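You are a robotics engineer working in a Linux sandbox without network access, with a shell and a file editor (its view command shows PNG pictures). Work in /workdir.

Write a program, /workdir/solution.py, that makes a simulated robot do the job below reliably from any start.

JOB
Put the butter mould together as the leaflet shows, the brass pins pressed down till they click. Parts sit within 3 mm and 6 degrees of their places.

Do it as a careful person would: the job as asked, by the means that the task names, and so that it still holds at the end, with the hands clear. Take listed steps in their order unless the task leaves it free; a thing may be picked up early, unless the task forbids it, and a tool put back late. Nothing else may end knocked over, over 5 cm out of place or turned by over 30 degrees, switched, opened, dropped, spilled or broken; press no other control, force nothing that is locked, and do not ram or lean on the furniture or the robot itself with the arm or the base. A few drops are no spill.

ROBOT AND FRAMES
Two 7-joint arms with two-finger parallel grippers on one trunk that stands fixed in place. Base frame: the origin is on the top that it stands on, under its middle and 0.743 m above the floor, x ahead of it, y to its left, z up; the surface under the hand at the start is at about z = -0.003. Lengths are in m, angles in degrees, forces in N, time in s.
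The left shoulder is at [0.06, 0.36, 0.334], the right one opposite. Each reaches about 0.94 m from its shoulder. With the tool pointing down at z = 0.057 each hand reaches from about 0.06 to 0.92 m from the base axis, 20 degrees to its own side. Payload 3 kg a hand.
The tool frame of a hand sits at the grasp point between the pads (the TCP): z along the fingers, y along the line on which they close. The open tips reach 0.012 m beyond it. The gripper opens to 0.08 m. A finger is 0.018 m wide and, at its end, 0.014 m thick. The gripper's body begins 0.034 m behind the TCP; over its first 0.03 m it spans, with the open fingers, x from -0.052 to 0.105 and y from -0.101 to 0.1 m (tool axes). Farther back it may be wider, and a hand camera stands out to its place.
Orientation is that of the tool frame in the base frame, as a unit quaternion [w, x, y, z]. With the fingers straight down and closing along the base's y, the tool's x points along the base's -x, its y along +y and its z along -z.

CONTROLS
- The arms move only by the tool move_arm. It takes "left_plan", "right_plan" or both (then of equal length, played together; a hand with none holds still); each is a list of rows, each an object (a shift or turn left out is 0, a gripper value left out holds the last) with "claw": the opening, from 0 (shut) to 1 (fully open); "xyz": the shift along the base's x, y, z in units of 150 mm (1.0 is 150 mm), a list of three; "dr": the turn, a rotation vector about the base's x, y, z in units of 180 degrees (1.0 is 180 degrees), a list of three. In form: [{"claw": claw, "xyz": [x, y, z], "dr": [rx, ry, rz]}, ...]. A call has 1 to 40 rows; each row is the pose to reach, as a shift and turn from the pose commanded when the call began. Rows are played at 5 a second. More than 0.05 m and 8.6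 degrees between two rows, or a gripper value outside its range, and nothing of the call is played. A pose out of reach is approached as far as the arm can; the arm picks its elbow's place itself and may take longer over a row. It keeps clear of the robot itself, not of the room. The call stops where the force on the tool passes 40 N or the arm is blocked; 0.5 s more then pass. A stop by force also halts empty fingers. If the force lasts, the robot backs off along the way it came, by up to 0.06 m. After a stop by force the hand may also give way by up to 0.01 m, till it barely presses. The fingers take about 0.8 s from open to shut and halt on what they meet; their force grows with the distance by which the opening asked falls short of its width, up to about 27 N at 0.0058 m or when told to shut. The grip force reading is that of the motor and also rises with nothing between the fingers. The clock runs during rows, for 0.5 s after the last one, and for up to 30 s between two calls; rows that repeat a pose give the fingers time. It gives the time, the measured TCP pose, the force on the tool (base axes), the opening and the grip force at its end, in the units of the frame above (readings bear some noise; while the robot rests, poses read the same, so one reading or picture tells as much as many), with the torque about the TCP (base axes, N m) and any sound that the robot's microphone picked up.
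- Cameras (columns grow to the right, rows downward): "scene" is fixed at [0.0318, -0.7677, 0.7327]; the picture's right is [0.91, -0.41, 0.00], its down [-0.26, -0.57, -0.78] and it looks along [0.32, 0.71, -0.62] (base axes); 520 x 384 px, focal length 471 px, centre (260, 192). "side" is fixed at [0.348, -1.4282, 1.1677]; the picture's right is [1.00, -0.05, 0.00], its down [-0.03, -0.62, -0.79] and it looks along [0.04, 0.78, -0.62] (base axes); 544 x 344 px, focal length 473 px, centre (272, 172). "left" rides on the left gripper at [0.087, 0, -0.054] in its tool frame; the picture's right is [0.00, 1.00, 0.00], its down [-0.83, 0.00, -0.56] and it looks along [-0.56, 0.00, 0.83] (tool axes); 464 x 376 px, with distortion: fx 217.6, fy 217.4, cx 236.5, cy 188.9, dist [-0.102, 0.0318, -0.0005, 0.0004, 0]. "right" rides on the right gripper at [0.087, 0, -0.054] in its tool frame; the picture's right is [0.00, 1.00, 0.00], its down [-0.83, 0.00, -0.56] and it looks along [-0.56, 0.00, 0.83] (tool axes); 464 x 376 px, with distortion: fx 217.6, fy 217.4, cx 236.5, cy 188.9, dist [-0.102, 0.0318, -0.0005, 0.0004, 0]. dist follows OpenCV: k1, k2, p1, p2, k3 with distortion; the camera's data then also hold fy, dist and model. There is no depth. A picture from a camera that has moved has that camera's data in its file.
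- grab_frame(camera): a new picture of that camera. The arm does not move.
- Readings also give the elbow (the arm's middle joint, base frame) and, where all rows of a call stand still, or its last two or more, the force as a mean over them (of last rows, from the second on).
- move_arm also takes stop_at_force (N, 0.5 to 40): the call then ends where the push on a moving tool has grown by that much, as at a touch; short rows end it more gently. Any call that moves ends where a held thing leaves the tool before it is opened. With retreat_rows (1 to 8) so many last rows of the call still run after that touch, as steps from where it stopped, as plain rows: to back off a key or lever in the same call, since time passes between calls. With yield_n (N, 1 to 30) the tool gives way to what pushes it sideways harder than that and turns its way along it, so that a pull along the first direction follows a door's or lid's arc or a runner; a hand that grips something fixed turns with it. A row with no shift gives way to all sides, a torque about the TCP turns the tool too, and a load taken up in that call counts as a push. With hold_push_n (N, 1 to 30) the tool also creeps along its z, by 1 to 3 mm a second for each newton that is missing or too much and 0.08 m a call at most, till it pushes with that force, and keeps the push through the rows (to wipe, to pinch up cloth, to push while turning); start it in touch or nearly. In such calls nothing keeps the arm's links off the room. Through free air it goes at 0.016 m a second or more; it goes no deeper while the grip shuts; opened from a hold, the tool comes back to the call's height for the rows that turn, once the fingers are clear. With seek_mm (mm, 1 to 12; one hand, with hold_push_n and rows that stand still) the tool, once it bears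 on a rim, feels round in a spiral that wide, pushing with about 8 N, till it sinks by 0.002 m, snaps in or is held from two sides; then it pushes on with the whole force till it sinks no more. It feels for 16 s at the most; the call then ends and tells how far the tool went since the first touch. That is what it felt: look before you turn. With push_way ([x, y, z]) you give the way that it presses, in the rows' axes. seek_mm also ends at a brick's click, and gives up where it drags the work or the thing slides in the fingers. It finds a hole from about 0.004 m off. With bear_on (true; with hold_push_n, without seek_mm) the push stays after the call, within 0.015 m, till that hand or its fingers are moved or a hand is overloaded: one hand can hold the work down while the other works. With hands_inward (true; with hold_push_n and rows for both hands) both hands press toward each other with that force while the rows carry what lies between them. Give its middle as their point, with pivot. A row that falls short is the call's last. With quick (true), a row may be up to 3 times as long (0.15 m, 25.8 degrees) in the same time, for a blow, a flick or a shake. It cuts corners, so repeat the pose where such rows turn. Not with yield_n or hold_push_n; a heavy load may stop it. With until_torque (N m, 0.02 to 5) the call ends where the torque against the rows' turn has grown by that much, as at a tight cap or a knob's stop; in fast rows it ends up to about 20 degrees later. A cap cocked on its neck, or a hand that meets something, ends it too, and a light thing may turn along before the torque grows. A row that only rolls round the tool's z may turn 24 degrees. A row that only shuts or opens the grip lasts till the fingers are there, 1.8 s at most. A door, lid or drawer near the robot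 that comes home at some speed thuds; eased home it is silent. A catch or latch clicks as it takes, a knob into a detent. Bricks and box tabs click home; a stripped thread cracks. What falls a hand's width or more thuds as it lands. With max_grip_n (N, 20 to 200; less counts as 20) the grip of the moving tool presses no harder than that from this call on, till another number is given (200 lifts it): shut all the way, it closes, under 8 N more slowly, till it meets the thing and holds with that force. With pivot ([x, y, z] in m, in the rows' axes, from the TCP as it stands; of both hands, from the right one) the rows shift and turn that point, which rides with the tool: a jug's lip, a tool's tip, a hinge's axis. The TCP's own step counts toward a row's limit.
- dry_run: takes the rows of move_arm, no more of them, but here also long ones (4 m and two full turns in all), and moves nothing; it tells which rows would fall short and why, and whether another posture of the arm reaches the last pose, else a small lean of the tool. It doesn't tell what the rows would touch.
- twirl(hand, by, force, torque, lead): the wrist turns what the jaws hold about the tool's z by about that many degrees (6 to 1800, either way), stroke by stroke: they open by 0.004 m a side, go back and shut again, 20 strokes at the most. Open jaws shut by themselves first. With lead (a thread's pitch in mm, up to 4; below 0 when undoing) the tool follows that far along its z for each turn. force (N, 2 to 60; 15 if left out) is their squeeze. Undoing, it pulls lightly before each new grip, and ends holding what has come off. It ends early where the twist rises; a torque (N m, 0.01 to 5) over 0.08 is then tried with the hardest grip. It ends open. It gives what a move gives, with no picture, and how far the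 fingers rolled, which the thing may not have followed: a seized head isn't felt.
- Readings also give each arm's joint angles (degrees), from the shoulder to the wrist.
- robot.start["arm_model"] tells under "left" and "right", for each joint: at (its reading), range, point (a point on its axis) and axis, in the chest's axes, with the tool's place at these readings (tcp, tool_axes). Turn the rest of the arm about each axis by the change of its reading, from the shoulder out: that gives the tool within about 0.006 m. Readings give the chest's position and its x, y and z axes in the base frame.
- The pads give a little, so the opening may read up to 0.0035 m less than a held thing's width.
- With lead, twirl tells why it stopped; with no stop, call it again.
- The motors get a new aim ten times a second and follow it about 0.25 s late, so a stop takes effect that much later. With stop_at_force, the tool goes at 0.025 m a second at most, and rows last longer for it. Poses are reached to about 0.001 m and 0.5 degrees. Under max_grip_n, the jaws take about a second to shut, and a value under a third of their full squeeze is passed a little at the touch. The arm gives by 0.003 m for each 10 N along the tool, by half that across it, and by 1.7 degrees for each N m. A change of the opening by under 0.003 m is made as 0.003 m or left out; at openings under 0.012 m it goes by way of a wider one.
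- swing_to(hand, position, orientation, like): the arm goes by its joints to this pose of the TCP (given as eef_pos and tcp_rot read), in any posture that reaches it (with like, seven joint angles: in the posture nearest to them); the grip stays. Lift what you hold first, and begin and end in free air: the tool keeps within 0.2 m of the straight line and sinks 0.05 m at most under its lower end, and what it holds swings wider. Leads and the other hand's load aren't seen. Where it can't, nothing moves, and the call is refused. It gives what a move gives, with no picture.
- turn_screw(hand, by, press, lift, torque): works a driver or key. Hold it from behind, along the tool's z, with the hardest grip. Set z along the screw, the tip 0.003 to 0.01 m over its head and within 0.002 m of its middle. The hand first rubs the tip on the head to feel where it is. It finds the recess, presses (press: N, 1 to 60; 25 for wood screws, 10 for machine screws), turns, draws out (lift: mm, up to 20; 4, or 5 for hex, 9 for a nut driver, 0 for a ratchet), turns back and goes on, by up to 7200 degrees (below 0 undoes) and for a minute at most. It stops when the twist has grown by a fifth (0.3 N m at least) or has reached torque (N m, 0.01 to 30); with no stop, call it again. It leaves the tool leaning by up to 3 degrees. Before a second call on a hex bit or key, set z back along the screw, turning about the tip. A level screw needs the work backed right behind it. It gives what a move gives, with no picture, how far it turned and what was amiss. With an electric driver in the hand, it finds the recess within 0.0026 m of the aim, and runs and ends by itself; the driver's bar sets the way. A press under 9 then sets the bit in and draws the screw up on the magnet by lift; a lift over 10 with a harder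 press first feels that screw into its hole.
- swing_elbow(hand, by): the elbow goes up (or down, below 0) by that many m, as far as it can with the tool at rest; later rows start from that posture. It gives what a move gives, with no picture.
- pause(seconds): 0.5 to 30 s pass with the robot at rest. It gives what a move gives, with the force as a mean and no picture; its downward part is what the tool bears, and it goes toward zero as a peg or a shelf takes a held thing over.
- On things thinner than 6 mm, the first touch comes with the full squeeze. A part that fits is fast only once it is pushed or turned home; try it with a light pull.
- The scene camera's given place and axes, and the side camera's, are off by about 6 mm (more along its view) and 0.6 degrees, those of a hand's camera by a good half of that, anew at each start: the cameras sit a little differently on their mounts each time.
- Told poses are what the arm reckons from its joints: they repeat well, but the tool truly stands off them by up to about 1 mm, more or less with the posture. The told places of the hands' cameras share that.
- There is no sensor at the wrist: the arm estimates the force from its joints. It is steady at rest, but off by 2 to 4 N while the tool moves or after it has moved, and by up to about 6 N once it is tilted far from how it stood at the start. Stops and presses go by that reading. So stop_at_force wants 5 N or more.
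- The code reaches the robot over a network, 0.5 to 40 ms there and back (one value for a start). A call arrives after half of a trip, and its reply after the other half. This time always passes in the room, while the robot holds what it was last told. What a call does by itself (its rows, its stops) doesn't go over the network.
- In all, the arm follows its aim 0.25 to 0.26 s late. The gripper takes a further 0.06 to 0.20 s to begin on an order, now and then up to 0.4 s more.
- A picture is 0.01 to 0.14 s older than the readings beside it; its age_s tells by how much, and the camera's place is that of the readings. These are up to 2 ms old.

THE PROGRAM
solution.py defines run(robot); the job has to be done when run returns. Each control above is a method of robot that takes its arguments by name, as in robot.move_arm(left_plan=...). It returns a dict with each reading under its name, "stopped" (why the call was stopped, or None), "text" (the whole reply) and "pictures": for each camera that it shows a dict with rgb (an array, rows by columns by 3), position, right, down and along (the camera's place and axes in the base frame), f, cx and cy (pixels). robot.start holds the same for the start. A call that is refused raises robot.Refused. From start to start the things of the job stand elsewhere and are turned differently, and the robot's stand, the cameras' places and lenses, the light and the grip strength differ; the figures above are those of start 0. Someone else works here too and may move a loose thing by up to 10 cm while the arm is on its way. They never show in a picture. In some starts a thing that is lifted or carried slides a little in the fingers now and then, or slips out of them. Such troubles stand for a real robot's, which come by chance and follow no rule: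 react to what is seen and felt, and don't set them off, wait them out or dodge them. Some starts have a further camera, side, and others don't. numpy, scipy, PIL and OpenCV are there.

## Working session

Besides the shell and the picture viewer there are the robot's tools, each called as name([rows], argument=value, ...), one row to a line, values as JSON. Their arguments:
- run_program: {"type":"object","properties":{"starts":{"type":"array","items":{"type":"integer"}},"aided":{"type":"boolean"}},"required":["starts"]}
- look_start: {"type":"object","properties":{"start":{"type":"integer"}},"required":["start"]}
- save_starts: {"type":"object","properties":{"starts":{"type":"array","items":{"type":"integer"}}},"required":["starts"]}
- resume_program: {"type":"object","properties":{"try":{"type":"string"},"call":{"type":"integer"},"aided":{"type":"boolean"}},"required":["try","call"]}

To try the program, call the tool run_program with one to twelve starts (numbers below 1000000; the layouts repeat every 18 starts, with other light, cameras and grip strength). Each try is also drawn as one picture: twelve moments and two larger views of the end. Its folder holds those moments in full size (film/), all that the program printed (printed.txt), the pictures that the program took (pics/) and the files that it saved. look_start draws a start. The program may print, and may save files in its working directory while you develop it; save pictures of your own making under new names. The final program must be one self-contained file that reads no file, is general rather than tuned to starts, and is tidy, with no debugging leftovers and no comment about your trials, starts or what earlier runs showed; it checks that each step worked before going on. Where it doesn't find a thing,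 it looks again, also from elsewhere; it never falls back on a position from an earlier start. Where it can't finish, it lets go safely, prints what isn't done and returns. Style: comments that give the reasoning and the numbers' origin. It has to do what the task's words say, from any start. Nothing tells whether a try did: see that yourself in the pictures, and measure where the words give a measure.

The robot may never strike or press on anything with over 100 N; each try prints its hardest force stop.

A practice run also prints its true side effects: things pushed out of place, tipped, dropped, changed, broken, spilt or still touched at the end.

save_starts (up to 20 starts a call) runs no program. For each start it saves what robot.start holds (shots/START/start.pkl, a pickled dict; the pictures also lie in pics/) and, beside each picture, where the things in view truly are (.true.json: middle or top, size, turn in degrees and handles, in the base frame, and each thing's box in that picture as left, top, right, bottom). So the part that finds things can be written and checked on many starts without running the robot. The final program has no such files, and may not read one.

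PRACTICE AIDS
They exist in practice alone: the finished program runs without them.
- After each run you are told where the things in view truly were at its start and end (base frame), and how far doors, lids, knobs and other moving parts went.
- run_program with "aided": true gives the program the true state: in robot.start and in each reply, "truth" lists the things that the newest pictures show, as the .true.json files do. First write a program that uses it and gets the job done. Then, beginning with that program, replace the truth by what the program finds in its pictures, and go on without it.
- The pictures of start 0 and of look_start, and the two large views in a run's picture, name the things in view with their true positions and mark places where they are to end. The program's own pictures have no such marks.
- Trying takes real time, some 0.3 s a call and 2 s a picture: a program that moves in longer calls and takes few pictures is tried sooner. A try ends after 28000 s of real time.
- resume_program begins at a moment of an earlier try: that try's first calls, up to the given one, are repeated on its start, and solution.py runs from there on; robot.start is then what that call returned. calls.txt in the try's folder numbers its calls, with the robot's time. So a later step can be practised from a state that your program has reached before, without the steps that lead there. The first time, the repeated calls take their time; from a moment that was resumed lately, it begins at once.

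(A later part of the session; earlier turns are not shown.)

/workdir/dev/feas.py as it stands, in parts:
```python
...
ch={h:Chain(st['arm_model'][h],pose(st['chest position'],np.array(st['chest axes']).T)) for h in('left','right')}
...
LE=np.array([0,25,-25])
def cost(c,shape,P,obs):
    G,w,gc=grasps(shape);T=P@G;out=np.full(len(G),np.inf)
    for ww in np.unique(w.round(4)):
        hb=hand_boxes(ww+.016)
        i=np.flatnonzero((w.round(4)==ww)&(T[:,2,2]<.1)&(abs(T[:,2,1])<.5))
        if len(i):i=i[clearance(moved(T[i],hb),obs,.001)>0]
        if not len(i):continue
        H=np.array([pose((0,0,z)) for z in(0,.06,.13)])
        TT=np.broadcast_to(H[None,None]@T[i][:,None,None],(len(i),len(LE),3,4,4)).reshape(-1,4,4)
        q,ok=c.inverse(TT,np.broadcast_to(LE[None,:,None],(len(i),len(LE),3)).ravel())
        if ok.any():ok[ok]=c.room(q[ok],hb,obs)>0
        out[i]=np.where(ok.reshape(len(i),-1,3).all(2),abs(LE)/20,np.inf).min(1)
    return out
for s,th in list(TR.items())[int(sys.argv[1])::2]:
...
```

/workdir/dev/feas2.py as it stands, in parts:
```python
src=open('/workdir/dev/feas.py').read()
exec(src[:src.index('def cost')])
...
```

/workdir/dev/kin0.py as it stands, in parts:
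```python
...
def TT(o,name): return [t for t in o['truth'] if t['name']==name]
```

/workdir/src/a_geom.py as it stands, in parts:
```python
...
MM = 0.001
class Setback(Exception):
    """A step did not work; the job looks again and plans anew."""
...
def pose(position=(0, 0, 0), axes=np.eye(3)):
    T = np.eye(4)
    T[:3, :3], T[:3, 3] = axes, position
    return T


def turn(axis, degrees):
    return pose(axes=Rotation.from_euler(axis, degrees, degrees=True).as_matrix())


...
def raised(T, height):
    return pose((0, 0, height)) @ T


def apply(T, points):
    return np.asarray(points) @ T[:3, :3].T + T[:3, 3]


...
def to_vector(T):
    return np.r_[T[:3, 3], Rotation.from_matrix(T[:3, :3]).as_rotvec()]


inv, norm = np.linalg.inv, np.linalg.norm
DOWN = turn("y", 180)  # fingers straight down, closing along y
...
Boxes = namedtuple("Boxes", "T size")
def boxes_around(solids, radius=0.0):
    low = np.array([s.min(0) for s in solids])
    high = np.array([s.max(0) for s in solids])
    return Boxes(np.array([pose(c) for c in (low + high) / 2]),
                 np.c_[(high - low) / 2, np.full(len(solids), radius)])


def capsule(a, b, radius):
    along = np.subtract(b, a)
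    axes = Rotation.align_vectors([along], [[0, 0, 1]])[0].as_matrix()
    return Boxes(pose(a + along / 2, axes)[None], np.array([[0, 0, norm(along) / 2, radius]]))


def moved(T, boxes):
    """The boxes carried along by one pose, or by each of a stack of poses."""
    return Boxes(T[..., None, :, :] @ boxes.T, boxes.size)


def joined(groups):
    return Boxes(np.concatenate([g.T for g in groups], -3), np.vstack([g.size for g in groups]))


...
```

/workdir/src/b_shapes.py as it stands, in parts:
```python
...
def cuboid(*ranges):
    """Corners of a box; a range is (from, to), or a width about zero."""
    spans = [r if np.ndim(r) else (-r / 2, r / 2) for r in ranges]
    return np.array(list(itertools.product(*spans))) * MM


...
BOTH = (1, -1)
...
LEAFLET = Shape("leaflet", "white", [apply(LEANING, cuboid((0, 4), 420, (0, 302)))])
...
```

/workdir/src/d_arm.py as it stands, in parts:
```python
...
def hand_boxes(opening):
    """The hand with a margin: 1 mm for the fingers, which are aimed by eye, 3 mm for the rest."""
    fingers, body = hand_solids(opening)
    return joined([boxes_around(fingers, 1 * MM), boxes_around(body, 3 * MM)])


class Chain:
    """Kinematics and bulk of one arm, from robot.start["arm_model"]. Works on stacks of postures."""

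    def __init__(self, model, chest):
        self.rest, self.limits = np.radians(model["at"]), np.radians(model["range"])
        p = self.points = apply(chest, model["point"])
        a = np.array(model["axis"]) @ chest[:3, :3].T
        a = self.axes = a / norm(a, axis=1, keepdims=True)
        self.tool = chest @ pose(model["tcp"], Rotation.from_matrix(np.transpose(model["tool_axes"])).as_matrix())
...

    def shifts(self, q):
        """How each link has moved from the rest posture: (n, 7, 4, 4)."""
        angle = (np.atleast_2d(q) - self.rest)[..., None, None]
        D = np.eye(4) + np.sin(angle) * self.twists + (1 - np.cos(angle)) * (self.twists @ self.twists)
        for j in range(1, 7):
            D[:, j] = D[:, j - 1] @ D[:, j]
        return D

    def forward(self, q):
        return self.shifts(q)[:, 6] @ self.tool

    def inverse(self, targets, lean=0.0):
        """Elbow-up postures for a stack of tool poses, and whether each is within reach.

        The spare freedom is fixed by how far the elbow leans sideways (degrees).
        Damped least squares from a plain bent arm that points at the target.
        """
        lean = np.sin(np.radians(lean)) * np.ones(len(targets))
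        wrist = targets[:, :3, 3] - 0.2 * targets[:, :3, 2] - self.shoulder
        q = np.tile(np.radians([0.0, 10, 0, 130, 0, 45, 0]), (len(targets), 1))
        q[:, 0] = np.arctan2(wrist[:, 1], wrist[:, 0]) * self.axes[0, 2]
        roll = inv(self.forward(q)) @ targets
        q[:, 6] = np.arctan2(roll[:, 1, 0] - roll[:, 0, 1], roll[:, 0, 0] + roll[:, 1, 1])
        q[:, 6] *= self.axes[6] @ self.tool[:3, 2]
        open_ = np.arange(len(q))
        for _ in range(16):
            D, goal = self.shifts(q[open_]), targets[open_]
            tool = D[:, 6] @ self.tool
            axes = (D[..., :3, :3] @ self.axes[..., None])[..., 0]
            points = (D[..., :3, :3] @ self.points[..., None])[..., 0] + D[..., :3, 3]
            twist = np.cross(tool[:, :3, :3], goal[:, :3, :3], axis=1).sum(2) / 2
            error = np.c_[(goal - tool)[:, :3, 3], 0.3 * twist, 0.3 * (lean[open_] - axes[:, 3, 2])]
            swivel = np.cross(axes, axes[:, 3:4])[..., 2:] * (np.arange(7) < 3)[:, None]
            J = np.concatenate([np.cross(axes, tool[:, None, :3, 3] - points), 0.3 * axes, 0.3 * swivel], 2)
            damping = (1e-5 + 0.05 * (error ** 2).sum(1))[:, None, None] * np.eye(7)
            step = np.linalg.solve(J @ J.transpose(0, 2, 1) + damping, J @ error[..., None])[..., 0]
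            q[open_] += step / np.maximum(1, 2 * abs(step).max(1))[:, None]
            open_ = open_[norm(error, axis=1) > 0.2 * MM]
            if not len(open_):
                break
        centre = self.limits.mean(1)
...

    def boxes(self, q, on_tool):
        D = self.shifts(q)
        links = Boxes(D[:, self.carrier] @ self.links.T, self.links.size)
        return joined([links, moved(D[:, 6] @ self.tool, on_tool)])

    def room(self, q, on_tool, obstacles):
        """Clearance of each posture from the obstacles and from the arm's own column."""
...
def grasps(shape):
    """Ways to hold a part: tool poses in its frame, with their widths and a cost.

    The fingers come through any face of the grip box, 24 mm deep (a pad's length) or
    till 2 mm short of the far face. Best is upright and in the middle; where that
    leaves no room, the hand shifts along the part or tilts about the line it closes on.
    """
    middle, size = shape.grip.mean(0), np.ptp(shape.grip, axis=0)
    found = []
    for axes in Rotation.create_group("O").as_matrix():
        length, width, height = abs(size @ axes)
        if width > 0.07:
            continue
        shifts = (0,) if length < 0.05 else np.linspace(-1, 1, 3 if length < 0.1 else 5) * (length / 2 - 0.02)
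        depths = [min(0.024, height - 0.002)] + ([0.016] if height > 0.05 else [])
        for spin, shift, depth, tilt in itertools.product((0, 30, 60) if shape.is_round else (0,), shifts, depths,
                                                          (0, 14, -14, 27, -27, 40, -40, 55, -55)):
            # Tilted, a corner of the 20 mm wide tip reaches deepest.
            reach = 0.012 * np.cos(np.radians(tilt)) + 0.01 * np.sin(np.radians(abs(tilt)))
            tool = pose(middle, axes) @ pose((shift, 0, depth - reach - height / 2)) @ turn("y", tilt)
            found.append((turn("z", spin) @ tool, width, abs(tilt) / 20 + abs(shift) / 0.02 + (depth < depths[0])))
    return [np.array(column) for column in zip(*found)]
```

```bash
cd /workdir; python - <<'E'
p='src/d_arm.py';s=open(p).read()
a=s.index('    def shifts(self, q):');b=s.index('    def boxes(self, q, on_tool):')
s=s[:a]+'''    def shifts(self, q):
        """How each link has moved from the rest posture: (n, 7, 4, 4)."""
        angle = (np.atleast_2d(q) - self.rest)[..., None, None]
        D = np.eye(4) + np.sin(angle) * self.twists + (1 - np.cos(angle)) * (self.twists @ self.twists)
        for j in range(1, 7):
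            D[:, j] = D[:, j - 1] @ D[:, j]
        return D

    def forward(self, q):
        return self.shifts(q)[:, 6] @ self.tool

    def inverse(self, targets):
        """Postures (n, 48, 7) for n tool poses, each with a cost: infinite if it is not possible.

        The last joint is tried every 15 degrees. The other six then follow in closed
        form, in two branches, since axes 1 to 3 meet in the shoulder and 5 and 6 in the wrist.
        """
        a, (shoulder, elbow, wrist, flange) = self.axes, self.points[[0, 3, 4, 6]]
        back = (self.tool @ inv(targets))[:, None, None]  # takes each target to the rest pose

        def backward(v, joints):
            v = (back[..., :3, :3] @ v[..., None])[..., 0]
            for j in joints:
                v = spun(v, a[j], -d[j])
            return v

        across = np.cross((0, 0, 1), targets[:, None, None, :3, 3] - shoulder)
        across /= norm(across, axis=-1, keepdims=True)  # axes 4 and 6 of an upright arm
        d = {6: angle_about(a[6], a[5], backward(across, ())) + np.radians(np.arange(0, 360, 15))[:, None]}
        reach = spun(backward(shoulder, ()) + back[..., :3, 3] - flange, a[6], -d[6]) + flange - wrist
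        fore, upper = wrist - elbow, shoulder - elbow
        bend = -np.sign(angle_about(a[3], fore, upper))
        d[3] = angle_giving(a[3], fore, upper, (fore @ fore + upper @ upper - (reach ** 2).sum(-1)) / 2, bend)
        folded = spun(upper, a[3], -d[3]) - fore
        d[5] = angle_giving(a[5], reach, a[4], folded @ a[4], np.array(BOTH))
        d[4] = angle_about(a[4], spun(reach, a[5], d[5]), folded)
        first, second = (backward(axis, (6, 5, 4, 3)) for axis in a[:2])
        d[2] = (angle_giving(a[2], first, a[1], 0, 1) + self.rest[2] + np.pi / 2) % np.pi - np.pi / 2 - self.rest[2]
        d[1] = angle_about(a[1], spun(first, a[2], d[2]), a[0])
        d[0] = angle_about(a[0], spun(spun(second, a[2], d[2]), a[1], d[1]), a[1])
        q = self.rest + np.stack(np.broadcast_arrays(*(d[j] for j in range(7))), -1)
        centre = self.limits.mean(1)
        q = (q - centre + np.pi) % (2 * np.pi) - np.pi + centre
        spare = np.degrees(np.minimum(q - self.limits[:, 0], self.limits[:, 1] - q).min(-1))
        lean = np.degrees(np.arccos(np.clip(backward(across, (6, 5, 4)) @ a[3], -1, 1)))
        # An upright elbow, untwisted links and room to the joints' limits cost least.
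        cost = (lean / 30) ** 2 + abs(q[..., 2]) / 4 + q[..., 4] ** 2 / 2 + np.maximum(0, 12 - spare) / 6
        cost = np.where((spare > 3) & (lean < 65), cost, np.inf)
        return q.reshape(-1, 48, 7), cost.reshape(-1, 48)

'''+s[b:]
s=s.replace('''class Chain:''','''def spun(v, axis, angle):
    """Vectors turned about a unit axis."""
    along, angle = (v @ axis)[..., None] * axis, angle[..., None]
    return along + np.cos(angle) * (v - along) + np.sin(angle) * np.cross(axis, v)


def angle_about(axis, u, v):
    """The turn about the axis that brings u nearest to v."""
    return np.arctan2(np.cross(u, v) @ axis, (u * v).sum(-1) - (u @ axis) * (v @ axis))


def angle_giving(axis, u, v, product, branch):
    """The turn of u about the axis after which u . v equals the product (NaN if there is none)."""
    most = norm(np.cross(u, axis), axis=-1) * norm(np.cross(v, axis), axis=-1) + 1e-12
    cosine = (product - (u @ axis) * (v @ axis)) / most
    return angle_about(axis, u, v) + branch * np.arccos(np.where(abs(cosine) <= 1, cosine, np.nan))


class Chain:''')
open(p,'w').write(s)
p='dev/feas.py';s=open(p).read()
a=s.index("        TT=np.broadcast_to");b=s.index("    return out")
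s=s[:a]+'''        q,cs=c.inverse((H[None]@T[i][:,None]).reshape(-1,4,4));q=q.reshape(len(i),3,48,7);cs=cs.reshape(len(i),3,48).max(1)
        for _ in range(4):
            j=cs.argmin(1);k=np.flatnonzero(np.isfinite(cs.min(1))&~np.isfinite(out[i]))
            if not len(k):break
            ok=(c.room(q[k,:,j[k]].reshape(-1,7),hb,obs)>0).reshape(-1,3).all(1)
            out[i[k[ok]]]=cs[k,j[k]][ok];cs[k,j[k]]=np.inf
'''+s[b:]
open(p,'w').write(s)
p='src/d_arm.py';s=open(p).read()
s=s.replace("depths = [min(0.024, height - 0.002)] + ([0.016] if height > 0.05 else [])","depths = min(0.024, height - 0.002) * np.array([1] if shape.is_round else [1, 0.6])")
open(p,'w').write(s)
E
cat > /tmp/t.py <<'E'
src=open('/workdir/dev/feas.py').read()
exec(src[:src.index('def cost')])
for h,c in ch.items():
  for r in(.15,.18,.22,.26,.3,.35,.5,.8):
    T=np.array([pose(np.r_[c.shoulder[:2]+(r,0),z])@DOWN@turn('z',170) for z in(.06,.12,.2)])
    q,cs=c.inverse(T);ok=np.isfinite(cs)
    if not ok.any():print(r,'none');continue
    e=abs(c.forward(q[ok])-T[np.nonzero(ok)[0]]).max();j=cs.max(0).argmin()
    print(h,r,ok.sum(1),e.round(4),cs[:,j].round(1),*np.degrees(q[:,j]).round())
E
export OMP_NUM_THREADS=1; python /tmp/t.py;  python -W ignore dev/feas.py 0 > /tmp/f0 & python -W ignore dev/feas.py 1 > /tmp/f1; wait; cat /tmp/f0 /tmp/f1 | sort -n
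```

```text
0.15 none
0.18 none
0.22 none
0.26 none
left 0.3 [2 0 1] 1.6253 [inf inf inf] [-179.   52.   -1.  172. -180.  141. -164.] [-179.   38.   -1.  174. -180.  156. -164.] [-177.   15.   -3.  172. -180.  177. -164.]
left 0.35 [5 5 5] 1.6217 [0.3 0.7 0.3] [  -3.  -16.    3.  164.   -0.    8. -164.] [ -30.   -2.   30.  165.   -0.   21. -164.] [   3.   14.   -3.  164.   -0.   38. -164.]
left 0.5 [5 5 4] 1.7814 [0. 0. 0.] [  -1.  -30.    2.  136.   -0.   21. -164.] [  -2.  -21.    2.  138.   -0.   29. -164.] [  -4.  -11.    4.  136.   -0.   41. -164.]
left 0.8 [1 1 1] 1.9084 [0. 0. 0.] [   1.  -81.    1.   39.   -0.   67. -164.] [   1.  -74.    1.   43.   -0.   70. -164.] [   1.  -71.    0.   38.   -0.   78. -164.]
0.15 none
0.18 none
0.22 none
0.26 none
right 0.3 [2 0 0] 1.6233 [inf inf inf] [ -10.    8.   10.  172.   -0.    4. -143.] [  -3.   25.    3.  174.   -0.   20. -143.] [  -2.   44.    2.  172.   -0.   41. -143.]
right 0.35 [5 5 4] 1.7261 [0.4 0.6 0.3] [ -23.    4.   23.  164.   -0.    8. -143.] [  -5.   17.    4.  165.   -0.   21. -143.] [  -2.   33.    2.  164.   -0.   38. -143.]
right 0.5 [5 5 3] 1.9414 [0.  0.1 0. ] [   6.  -11.   -7.  137.   -0.   21. -143.] [  30.   -2.  -31.  138.   -0.   29. -143.] [  -9.    8.    8.  136.   -0.   41. -143.]
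right 0.8 [1 1 1] 1.726 [0. 0. 0.] [  -1.  -63.   -1.   39.   -0.   67. -143.] [  -1.  -56.   -1.   43.   -0.   70. -143.] [  -1.  -52.   -1.   38.   -0.   78. -143.]
 0  lock:l0.0      side:l4.5      side:HO0.1     iece:HO0.0     iece:HO0.0     yoke:l0.0      yoke:HO0.1      pin:l0.1       pin:l0.2      sser:HO5.5     22
 1  lock:HO2.2     side:l1.2      side:HO4.0     iece:HO0.8     iece:HO1.1     yoke:l1.6      yoke:HO1.2      pin:r5.2       pin:l9.9      sser:HO0.8     21
 2  lock:l2.6      side:l0.1      side:r1.2      iece:r0.1      iece:HO0.0     yoke:r0.2      yoke:HO0.2      pin:l0.1       pin:l0.2      sser:l0.0      21
 3  lock:r0.1      side:r1.3      side:HO1.9     iece:HO0.0     iece:HO0.1     yoke:r0.1      yoke:r3.9       pin:l3.5       pin:HO0.0     sser:r0.1      19
 4  lock:r0.1      side:r1.1      side:l7.0      iece:l2.4      iece:HO3.0     yoke:r0.2      yoke:r0.6       pin:l1.8       pin:HO1.3     sser:r0.0      21
 6  lock:nopick0.0 side:noplace0.1 side:noplace0.1 iece:HO1.4     iece:HO2.4     yoke:HO1.1     yoke:HO3.9      pin:l6.4       pin:r7.9      sser:l1.1      18
 8  lock:l6.7      side:l0.1      side:l3.0      iece:HO0.1     iece:HO0.7     yoke:l5.5      yoke:HO0.0      pin:r4.5       pin:HO0.4     sser:l0.0      19
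 9  lock:nopick0.9 side:l1.3      side:HO0.1     iece:l0.8      iece:l0.1      yoke:HO1.0     yoke:HO2.0      pin:l0.1       pin:l0.8      sser:l4.8      17
10  lock:r0.1      side:r0.2      side:HO3.5     iece:HO2.1     iece:HO3.5     yoke:r0.3      yoke:r2.4       pin:l8.8       pin:HO2.0     sser:r0.1      15
11  lock:nopick0.0 side:l5.6      side:noplace0.0 iece:HO0.9     iece:HO1.0     yoke:HO0.9     yoke:HO2.5      pin:l1.5       pin:l5.0      sser:HO2.2     17
12  lock:l1.0      side:r2.5      side:l6.1      iece:r0.7      iece:r4.8      yoke:r0.9      yoke:HO0.4      pin:r0.7       pin:r8.8      sser:r2.8      21
13  lock:r0.2      side:r0.1      side:r8.1      iece:HO4.1     iece:HO0.4     yoke:r1.7      yoke:HO0.1      pin:l3.8       pin:HO0.2     sser:r0.2      19
14  lock:noplace9.9 side:HO6.8     side:noplace0.2 iece:HO3.6     iece:noplace0.3 yoke:HO3.3     yoke:noplace2.1  pin:l2.7       pin:r7.2      sser:noplace4.6 16
15  lock:nopick2.9 side:r3.5      side:l9.1      iece:l1.3      iece:l2.4      yoke:nopick0.8 yoke:nopick0.8  pin:l0.8       pin:l0.8      sser:r4.9      21
16  lock:r1.0      side:r1.1      side:HO4.8     iece:nopick0.0 iece:nopick0.3 yoke:r0.1      yoke:HO0.1      pin:HO2.5      pin:HO4.4     sser:r0.1      14
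17  lock:r0.2      side:HO5.6     side:nopick0.0 iece:HO2.9     iece:nopick0.0 yoke:r0.2      yoke:r5.0       pin:l6.6       pin:HO1.6     sser:r0.0      16
23  lock:r0.1      side:l5.4      side:HO0.2     iece:l4.4      iece:HO0.1     yoke:r0.4      yoke:r3.0       pin:l2.0       pin:l7.2      sser:r0.1      17
25  lock:noplace0.1 side:HO7.5     side:noplace3.8 iece:HO2.3     iece:HO4.3     yoke:HO0.8     yoke:HO2.7      pin:r6.9       pin:HO3.8     sser:HO4.3     15
```

```bash
cd /workdir; python - <<'E'
p='src/d_arm.py';s=open(p).read()
s=s.replace("v = spun(v, a[j], -d[j])","v = spun(v, a[j], d[j])").replace("angle_about(a[6], a[5], backward(across, ()))","angle_about(a[6], backward(across, ()), a[5])").replace("- flange, a[6], -d[6])","- flange, a[6], d[6])")
open(p,'w').write(s)
E
export OMP_NUM_THREADS=1; python /tmp/t.py;  python -W ignore dev/feas.py 0 > /tmp/f0 & python -W ignore dev/feas.py 1 > /tmp/f1; wait; cat /tmp/f0 /tmp/f1 | sort -n
```

```text
left 0.15 [4 2 0] 0.0 [inf inf inf] [ 180.   77.    0.  197. -180.   94. -170.] [  nan   nan   nan   nan   nan   nan -170.] [ 180.  177.   -0.  196. -180.  193. -170.]
left 0.18 [8 6 0] 0.0 [inf inf inf] [ 180.  102.    0.  192. -180.  113. -170.] [ 180.  121.    0.  196. -180.  137. -170.] [ 180.  178.   -0.  191. -180.  189. -170.]
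left 0.22 [10  4  0] 0.0001 [inf inf inf] [ 180.  123.    0.  185. -180.  129. -170.] [ 180.  142.    0.  188. -180.  150. -170.] [ 178.  180.   -2.  185. -180.  185. -170.]
left 0.26 [8 4 0] 0.0001 [inf inf inf] [ 180.  138.    0.  179. -180.  137. -170.] [ 180.  154.    0.  181. -180.  155. -170.] [-180. -178.    0.  178. -180.  181. -170.]
left 0.3 [9 3 3] 0.0 [2.2 4.1 5.6] [ -80.   15.   62.  167.  -64.   14. -125.] [  62.  -41.  -81.  168.  -68.   44. -125.] [  58.  -67.  -68.  166.  -63.   73. -125.]
left 0.35 [10  6  6] 0.0001 [0.3 0.5 0.3] [  -0.    8.    0.  164.   -0.    8. -170.] [   0.   -6.   -0.  165.   -0.   21. -170.] [  -0.  -22.   -0.  164.   -0.   38. -170.]
left 0.5 [6 6 5] 0.0001 [0. 0. 0.] [  -0.   22.    0.  136.   -0.   21. -170.] [  -0.   13.    0.  138.   -0.   29. -170.] [  -0.    3.    0.  136.   -0.   41. -170.]
left 0.8 [1 1 1] 0.0 [0. 0. 0.] [  -0.   74.    0.   39.   -0.   67. -170.] [  -0.   67.    0.   43.   -0.   70. -170.] [  -0.   63.    0.   38.   -0.   78. -170.]
right 0.15 [4 2 0] 0.0001 [inf inf inf] [  -0.   -9.    0.  197.   -0.   -8. -190.] [  nan   nan   nan   nan   nan   nan -190.] [   0. -102.   -0.  196.   -0.   86. -190.]
right 0.18 [8 6 0] 0.0001 [inf inf inf] [  -0.   -6.    0.  192.   -0.   -6. -190.] [  -0.  -51.   -0.  196.   -0.   34. -190.] [   0.  -79.   -0.  191.   -0.   68. -190.]
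right 0.22 [10  4  0] 0.0001 [inf inf inf] [  -0.   -3.    0.  185.   -0.   -2. -190.] [   0.  -32.   -0.  188.   -0.   24. -190.] [   0.  -58.   -0.  185.   -0.   53. -190.]
right 0.26 [8 4 0] 0.0001 [inf inf inf] [   0.    0.   -0.  179.   -0.    1. -190.] [   0.  -22.   -0.  181.   -0.   20. -190.] [   0.  -44.   -0.  179.   -0.   45. -190.]
right 0.3 [8 3 2] 0.0001 [2.2 4.1 5.6] [ -80.   15.   62.  167.  -64.   14. -145.] [  62.  -41.  -81.  168.  -68.   44. -145.] [  58.  -67.  -68.  166.  -63.   73. -145.]
right 0.35 [9 5 5] 0.0001 [0.3 0.5 0.3] [  -0.    8.    0.  164.   -0.    8. -190.] [   0.   -6.   -0.  165.   -0.   21. -190.] [   0.  -22.   -0.  164.   -0.   38. -190.]
right 0.5 [5 5 4] 0.0001 [0. 0. 0.] [   0.   22.    0.  137.   -0.   21. -190.] [  -0.   13.    0.  138.   -0.   29. -190.] [  -0.    3.    0.  136.   -0.   41. -190.]
right 0.8 [1 1 1] 0.0 [0. 0. 0.] [   0.   74.    0.   39.   -0.   67. -190.] [   0.   67.    0.   43.   -0.   70. -190.] [   0.   63.    0.   38.   -0.   78. -190.]
 0  lock:l0.0      side:l0.7      side:r1.1      iece:r0.5      iece:l0.9      yoke:l0.0      yoke:r2.1       pin:l0.0       pin:l0.0      sser:l0.0      16
 1  lock:r1.9      side:l0.0      side:l0.4      iece:r0.5      iece:HO0.0     yoke:r0.0      yoke:l2.3       pin:r0.0       pin:l1.7      sser:l0.0      16
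 2  lock:l2.7      side:r0.0      side:r0.0      iece:r0.0      iece:r0.0      yoke:l0.0      yoke:r0.0       pin:r0.0       pin:l0.0      sser:l0.0      17
 3  lock:r0.0      side:r1.7      side:l2.4      iece:l1.4      iece:l8.1      yoke:r0.0      yoke:l1.0       pin:l0.9       pin:l2.2      sser:r0.0      16
 4  lock:r0.0      side:l0.1      side:l2.1      iece:l0.2      iece:l1.4      yoke:r0.0      yoke:l0.0       pin:l0.0       pin:l0.9      sser:r0.0      16
 6  lock:l0.0      side:l0.0      side:l0.0      iece:r3.8      iece:l4.1      yoke:l0.0      yoke:r3.7       pin:l1.4       pin:r1.7      sser:l0.0      15
 8  lock:l0.0      side:l0.0      side:l0.2      iece:r0.8      iece:HO0.0     yoke:l0.0      yoke:r7.3       pin:r0.2       pin:l2.3      sser:l0.0      14
 9  lock:l0.0      side:l0.0      side:l0.0      iece:l0.0      iece:l0.7      yoke:l1.7      yoke:r2.7       pin:l0.0       pin:l0.0      sser:l0.0      16
10  lock:r0.0      side:r0.0      side:l4.8      iece:l4.1      iece:l8.7      yoke:r0.0      yoke:r0.3       pin:l1.7       pin:l2.0      sser:r0.0      14
11  lock:l0.0      side:l0.0      side:l0.0      iece:l1.5      iece:l2.7      yoke:r3.0      yoke:r5.3       pin:l0.0       pin:l0.8      sser:l2.9      14
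12  lock:r1.0      side:r0.0      side:r0.6      iece:r0.0      iece:r0.7      yoke:r0.0      yoke:r1.1       pin:r0.0       pin:r0.9      sser:l0.0      15
13  lock:r0.0      side:r0.0      side:l1.8      iece:l1.2      iece:l3.8      yoke:r0.0      yoke:r1.9       pin:l0.6       pin:l1.6      sser:r0.0      15
14  lock:l0.0      side:l0.0      side:l0.0      iece:l0.5      iece:l1.9      yoke:l2.5      yoke:r3.1       pin:l0.0       pin:l0.5      sser:r2.4      14
15  lock:l0.8      side:l0.0      side:l0.0      iece:r0.0      iece:l0.0      yoke:r1.4      yoke:r4.5       pin:r0.0       pin:l0.0      sser:r0.3      15
16  lock:r0.0      side:r1.7      side:l0.1      iece:l4.3      iece:HO3.7     yoke:r0.0      yoke:l2.7       pin:l1.5       pin:l1.8      sser:r0.0      14
17  lock:r0.0      side:l2.3      side:l9.6      iece:l2.8      iece:HO1.6     yoke:r0.0      yoke:r1.1       pin:l1.2       pin:l2.1      sser:r0.0      14
23  lock:r0.0      side:l1.5      side:l2.0      iece:l0.5      iece:l8.4      yoke:r0.0      yoke:r0.3       pin:l0.0       pin:l2.4      sser:r0.0      15
25  lock:l0.0      side:l0.0      side:l5.0      iece:l3.0      iece:l6.7      yoke:r2.4      yoke:HO0.0      pin:r1.5       pin:r2.8      sser:l0.9      14
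```

```bash
cd /workdir/src
cat >> d_arm.py <<'E'
class Arm:
    """One arm's controls. All arms share `readings`, the robot's latest reply."""

    def __init__(self, robot, hand, readings):
        self.robot, self.hand, self.readings = robot, hand, readings
        chest = pose(readings["chest position"], np.transpose(readings["chest axes"]))
        self.chain = Chain(readings["arm_model"][hand], chest)
        self.mount = np.zeros(6)  # how far its camera truly sits off the told pose
        self.parked = False

    @property
    def T(self):
        w, x, y, z = self.readings[self.hand + "_tcp_rot"]
        return pose(self.readings[self.hand + "_eef_pos"], Rotation.from_quat([x, y, z, w]).as_matrix())

    @property
    def joints(self):
        return np.radians(self.readings[self.hand + "_joint angles"])

    @property
    def opening(self):
        return self.readings[self.hand + "_gripper_width"]

    def play(self, rows, **options):
        reply = self.robot.move_arm(**{self.hand + "_plan": rows}, **options)
        self.readings.update(reply)
        return reply

    def move(self, target, step=0.03, **options):
        """A straight move of the tool, `step` a row."""
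        shift, twist = (target - self.T)[:3, 3], to_vector(target @ inv(self.T))[3:]
        count = min(40, 1 + int(max(norm(shift) / step, np.degrees(norm(twist)) / 6)))
        return self.play([{"xyz": (shift * t / 0.15).tolist(), "dr": (twist * t / np.pi).tolist()}
                          for t in np.arange(1, count + 1) / count], **options)

    def set_opening(self, width):
        self.play([{"claw": min(1.0, float(width) / 0.08)}])

    def swing(self, q):
        T = self.chain.forward(q)[0]
        x, y, z, w = Rotation.from_matrix(T[:3, :3]).as_quat().tolist()
        self.readings.update(self.robot.swing_to(hand=self.hand, position=T[:3, 3].tolist(),
                                                 orientation=[w, x, y, z], like=np.degrees(q).tolist()))
        if self.readings["stopped"]:
            raise Setback(f"the {self.hand} arm was stopped on its way")

    def bearing(self, point):
        x, y = (point - self.chain.shoulder)[:2]
        return np.degrees(np.arctan2(y, x))

    def out(self, bearing, radius, height):
        """A frame at this bearing and distance from the shoulder, with x pointing outward."""
        return pose(self.chain.shoulder * (1, 1, 0)) @ turn("z", bearing) @ pose((radius, 0, height))

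    def route(self, goal, on_tool, obstacles):
        """Postures to swing through: straight in the joints if that is free, else by way of high ones."""
        chain = self.chain

        def is_free(a, b):
            q = np.linspace(a, b, 3 + int(abs(b - a).max() / 0.06))
            room, path = chain.room(q, on_tool, obstacles), chain.forward(q)[:, :3, 3]
            # 2 cm of room unless an end has less, and well inside swing_to's own limits
            # on straying and sinking, beyond which it would choose another way.
            return (room.min() >= min(0.02, room[0], room[-1]) - 1 * MM
                    and norm(path - np.linspace(path[0], path[-1], len(q)), axis=1).max() < 0.15
                    and path[:, 2].min() > path[[0, -1], 2].min() - 0.035)

        if is_free(self.joints, goal):
            return [goal]
        attitudes = [turn("z", spin - self.bearing(T[:3, 3])) @ pose(axes=T[:3, :3])
                     for T in chain.forward([self.joints, goal]) for spin in (0, 90, 180, 270)]
        places = [self.out(*p) for p in itertools.product(range(-120, 121, 20), (0.36, 0.5), (0.3, 0.42, 0.58))]
        q, cost = chain.best((np.array(places)[:, None] @ np.array(attitudes)).reshape(-1, 4, 4))
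        q = q[cost < 2]
        nodes = np.vstack([self.joints, goal, q[chain.room(q, on_tool, obstacles) > 0.03]])
        length = norm((nodes[:, None] - nodes) * (1, 1, 1, 1, 0.5, 0.5, 0.3), axis=2) + 0.3
        for _ in range(300):
            before = dijkstra(length, indices=1, return_predecessors=True)[1]
            if before[0] < 0:
                break
            way = [0]
            while way[-1] != 1:
                way.append(before[way[-1]])
            blocked = [(i, j) for i, j in zip(way, way[1:]) if not is_free(nodes[i], nodes[j])]
            if not blocked:
                return nodes[way[1:]]
            for i, j in blocked:
                length[i, j] = length[j, i] = np.inf
        raise Setback(f"no free way for the {self.hand} arm")


E
python - <<'E'
p='d_arm.py';s=open(p).read()
s=s.replace('''    def boxes(self, q, on_tool):''','''    def best(self, targets):
        q, cost = self.inverse(targets)
        return q[np.arange(len(q)), cost.argmin(1)], cost.min(1)

    def boxes(self, q, on_tool):''')
open(p,'w').write(s)
E
cat > x_collect.py <<'E'
CAMERA = pose((0.086, 0, -0.054)) @ turn("y", -34.2)
STAND = joined([boxes_around([cuboid(110,110,(0,60)),cuboid((-110,70),56,(60,115))],.005),capsule(np.array([0,0,.11]),(-.12,0,.9),.03)])
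def run(robot):
    rd=dict(robot.start);L,R=[Arm(robot,h,rd) for h in('left','right')]
    for a in(L,R):a.move(raised(a.T,.42-a.T[2,3]))
    fixed=[STAND]
    def obst(a):
        o=L if a is R else R;b=o.chain.boxes(o.joints,hand_boxes(o.opening))
        return joined(fixed+[Boxes(b.T[0],b.size+(0,0,0,.02))])
    def travel(a,q):
        w=a.route(q,hand_boxes(a.opening),obst(a));print('route',a.hand,len(w))
        for x in w:a.swing(x)
        a.parked=False
    def goto(a,T,pen):
        q,c=a.chain.best(np.array(T));ok=np.isfinite(c);q=q[ok];c=(c+pen)[ok]
        c+=abs(q-a.joints).max(1)/4+np.where(a.chain.room(q,hand_boxes(a.opening),obst(a))>.03,0,np.inf)
        if not np.isfinite(c).any():raise Setback('nowhere')
        print('goto',a.hand,c.min().round(2));travel(a,q[c.argmin()])
    def park(a):
        if a.parked:return
        T=np.array([a.out(b,.33,.55)@DOWN for b in range(-120,121,10)])
        goto(a,T,20*np.maximum(0,.65-norm((T-lf@pose((-.3,0,0)))[:,:2,3],axis=1)));a.parked=True
    def look(a,p,dist,pitch,heading=None):
        park(L if a is R else R)
        O=np.array(list(itertools.product(range(0,360,15),(0,12,24,36,48),(1,1.25))))
        T=[pose(p)@turn('z',y)@turn('y',-t)@DOWN@pose((0,0,-dist*k))@inv(CAMERA) for y,t,k in O]
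        goto(a,T,abs(O[:,1]-pitch)/15+(O[:,2]-1)*4+(0 if heading is None else abs((O[:,0]-heading+180)%360-180)/30))
        robot.grab_frame(camera=a.hand)
    b=R.bearing(R.T[:3,3])
    for db in(0,-40):
        goto(R,[R.out(b+db,.36,.45)@turn('z',15-db/2)@turn('y',10)@DOWN],0);robot.grab_frame(camera='right')
    tr=[t for r in LOG for t in r[2].get('truth',[])]
    P=lambda n,d=0:[pose([*t['centre'][:2],t['foot_top_z'][0]])@turn('z',t['yaw']+d) for t in tr if t['name']==n][0]
    lf=P('leaflet',90);base=P('butter mould base')
    fixed+=[moved(lf,LEAFLET.boxes),moved(lf,boxes_around([cuboid(3000,3000,(-100,115)),cuboid((130,500),3000,(0,2000)),cuboid(3000,(770,1200),(0,2000))]))]
    def t(*a):
        try:look(*a)
        except (Setback,robot.Refused) as e:print('FAILED',e)
    for a,y in((R,-.45),(R,-.1),(L,.4),(L,.1)):t(a,apply(lf,(-.3,y,0)),.42,0)
    for a in(L,R):
        for d in(-70,70):t(a,base[:3,3],.27,24,a.bearing(base[:3,3])+d)
E
cat > z_rec.py <<'E'


# ======== development recorder (not part of the final file) ========
import pickle as _pk, time as _tm
LOG = []
_run = run
class _Rec:
    def __init__(s, r): s.r = r; s.start = r.start; s.Refused = r.Refused; LOG.append(('start', {}, r.start))
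    def __getattr__(s, n):
        def f(**k):
            try: o = getattr(s.r, n)(**k)
            except s.Refused as e:
                LOG.append((n, k, {'refused': str(e)})); print('   #', len(LOG) - 1, n, 'REFUSED', e); raise
            LOG.append((n, k, o))
            h = k.get('hand') or k.get('camera') or ('left' if 'left_plan' in k else 'right')
            if h + '_eef_pos' in o:
                x = [l for l in o['text'].split('\n') if l and not l.startswith(('time', 'left_', 'right_', 'chest', 'left joints', 'right joints'))]
                off = ''
                if 'like' in k and abs(np.array(k['like']) - o[h + '_joint angles']).max() > 8: off = 'OFF ' + str(np.round(k['like']))
                print('   #', len(LOG) - 1, n[:4], h[0], o['time'], o[h + '_eef_pos'], np.round(o[h + '_joint angles']).astype(int), o[h + '_wrist_force'], o[h + '_gripper_width'], o['stopped'] or '', x or '', off)
            else: print('   #', len(LOG) - 1, n[:4], h[0])
            return o
        return f
def run(robot):
    np.set_printoptions(suppress=True, linewidth=250)
    try: _run(_Rec(robot))
    finally:
        print('cpu', round(_tm.process_time()))
        _pk.dump(LOG, open('log.pkl', 'wb'))
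E
cd /workdir; cat src/a_geom.py src/b_shapes.py src/d_arm.py src/x_collect.py src/z_rec.py > solution.py; python -c "import solution"
```

```text
(no output)
```

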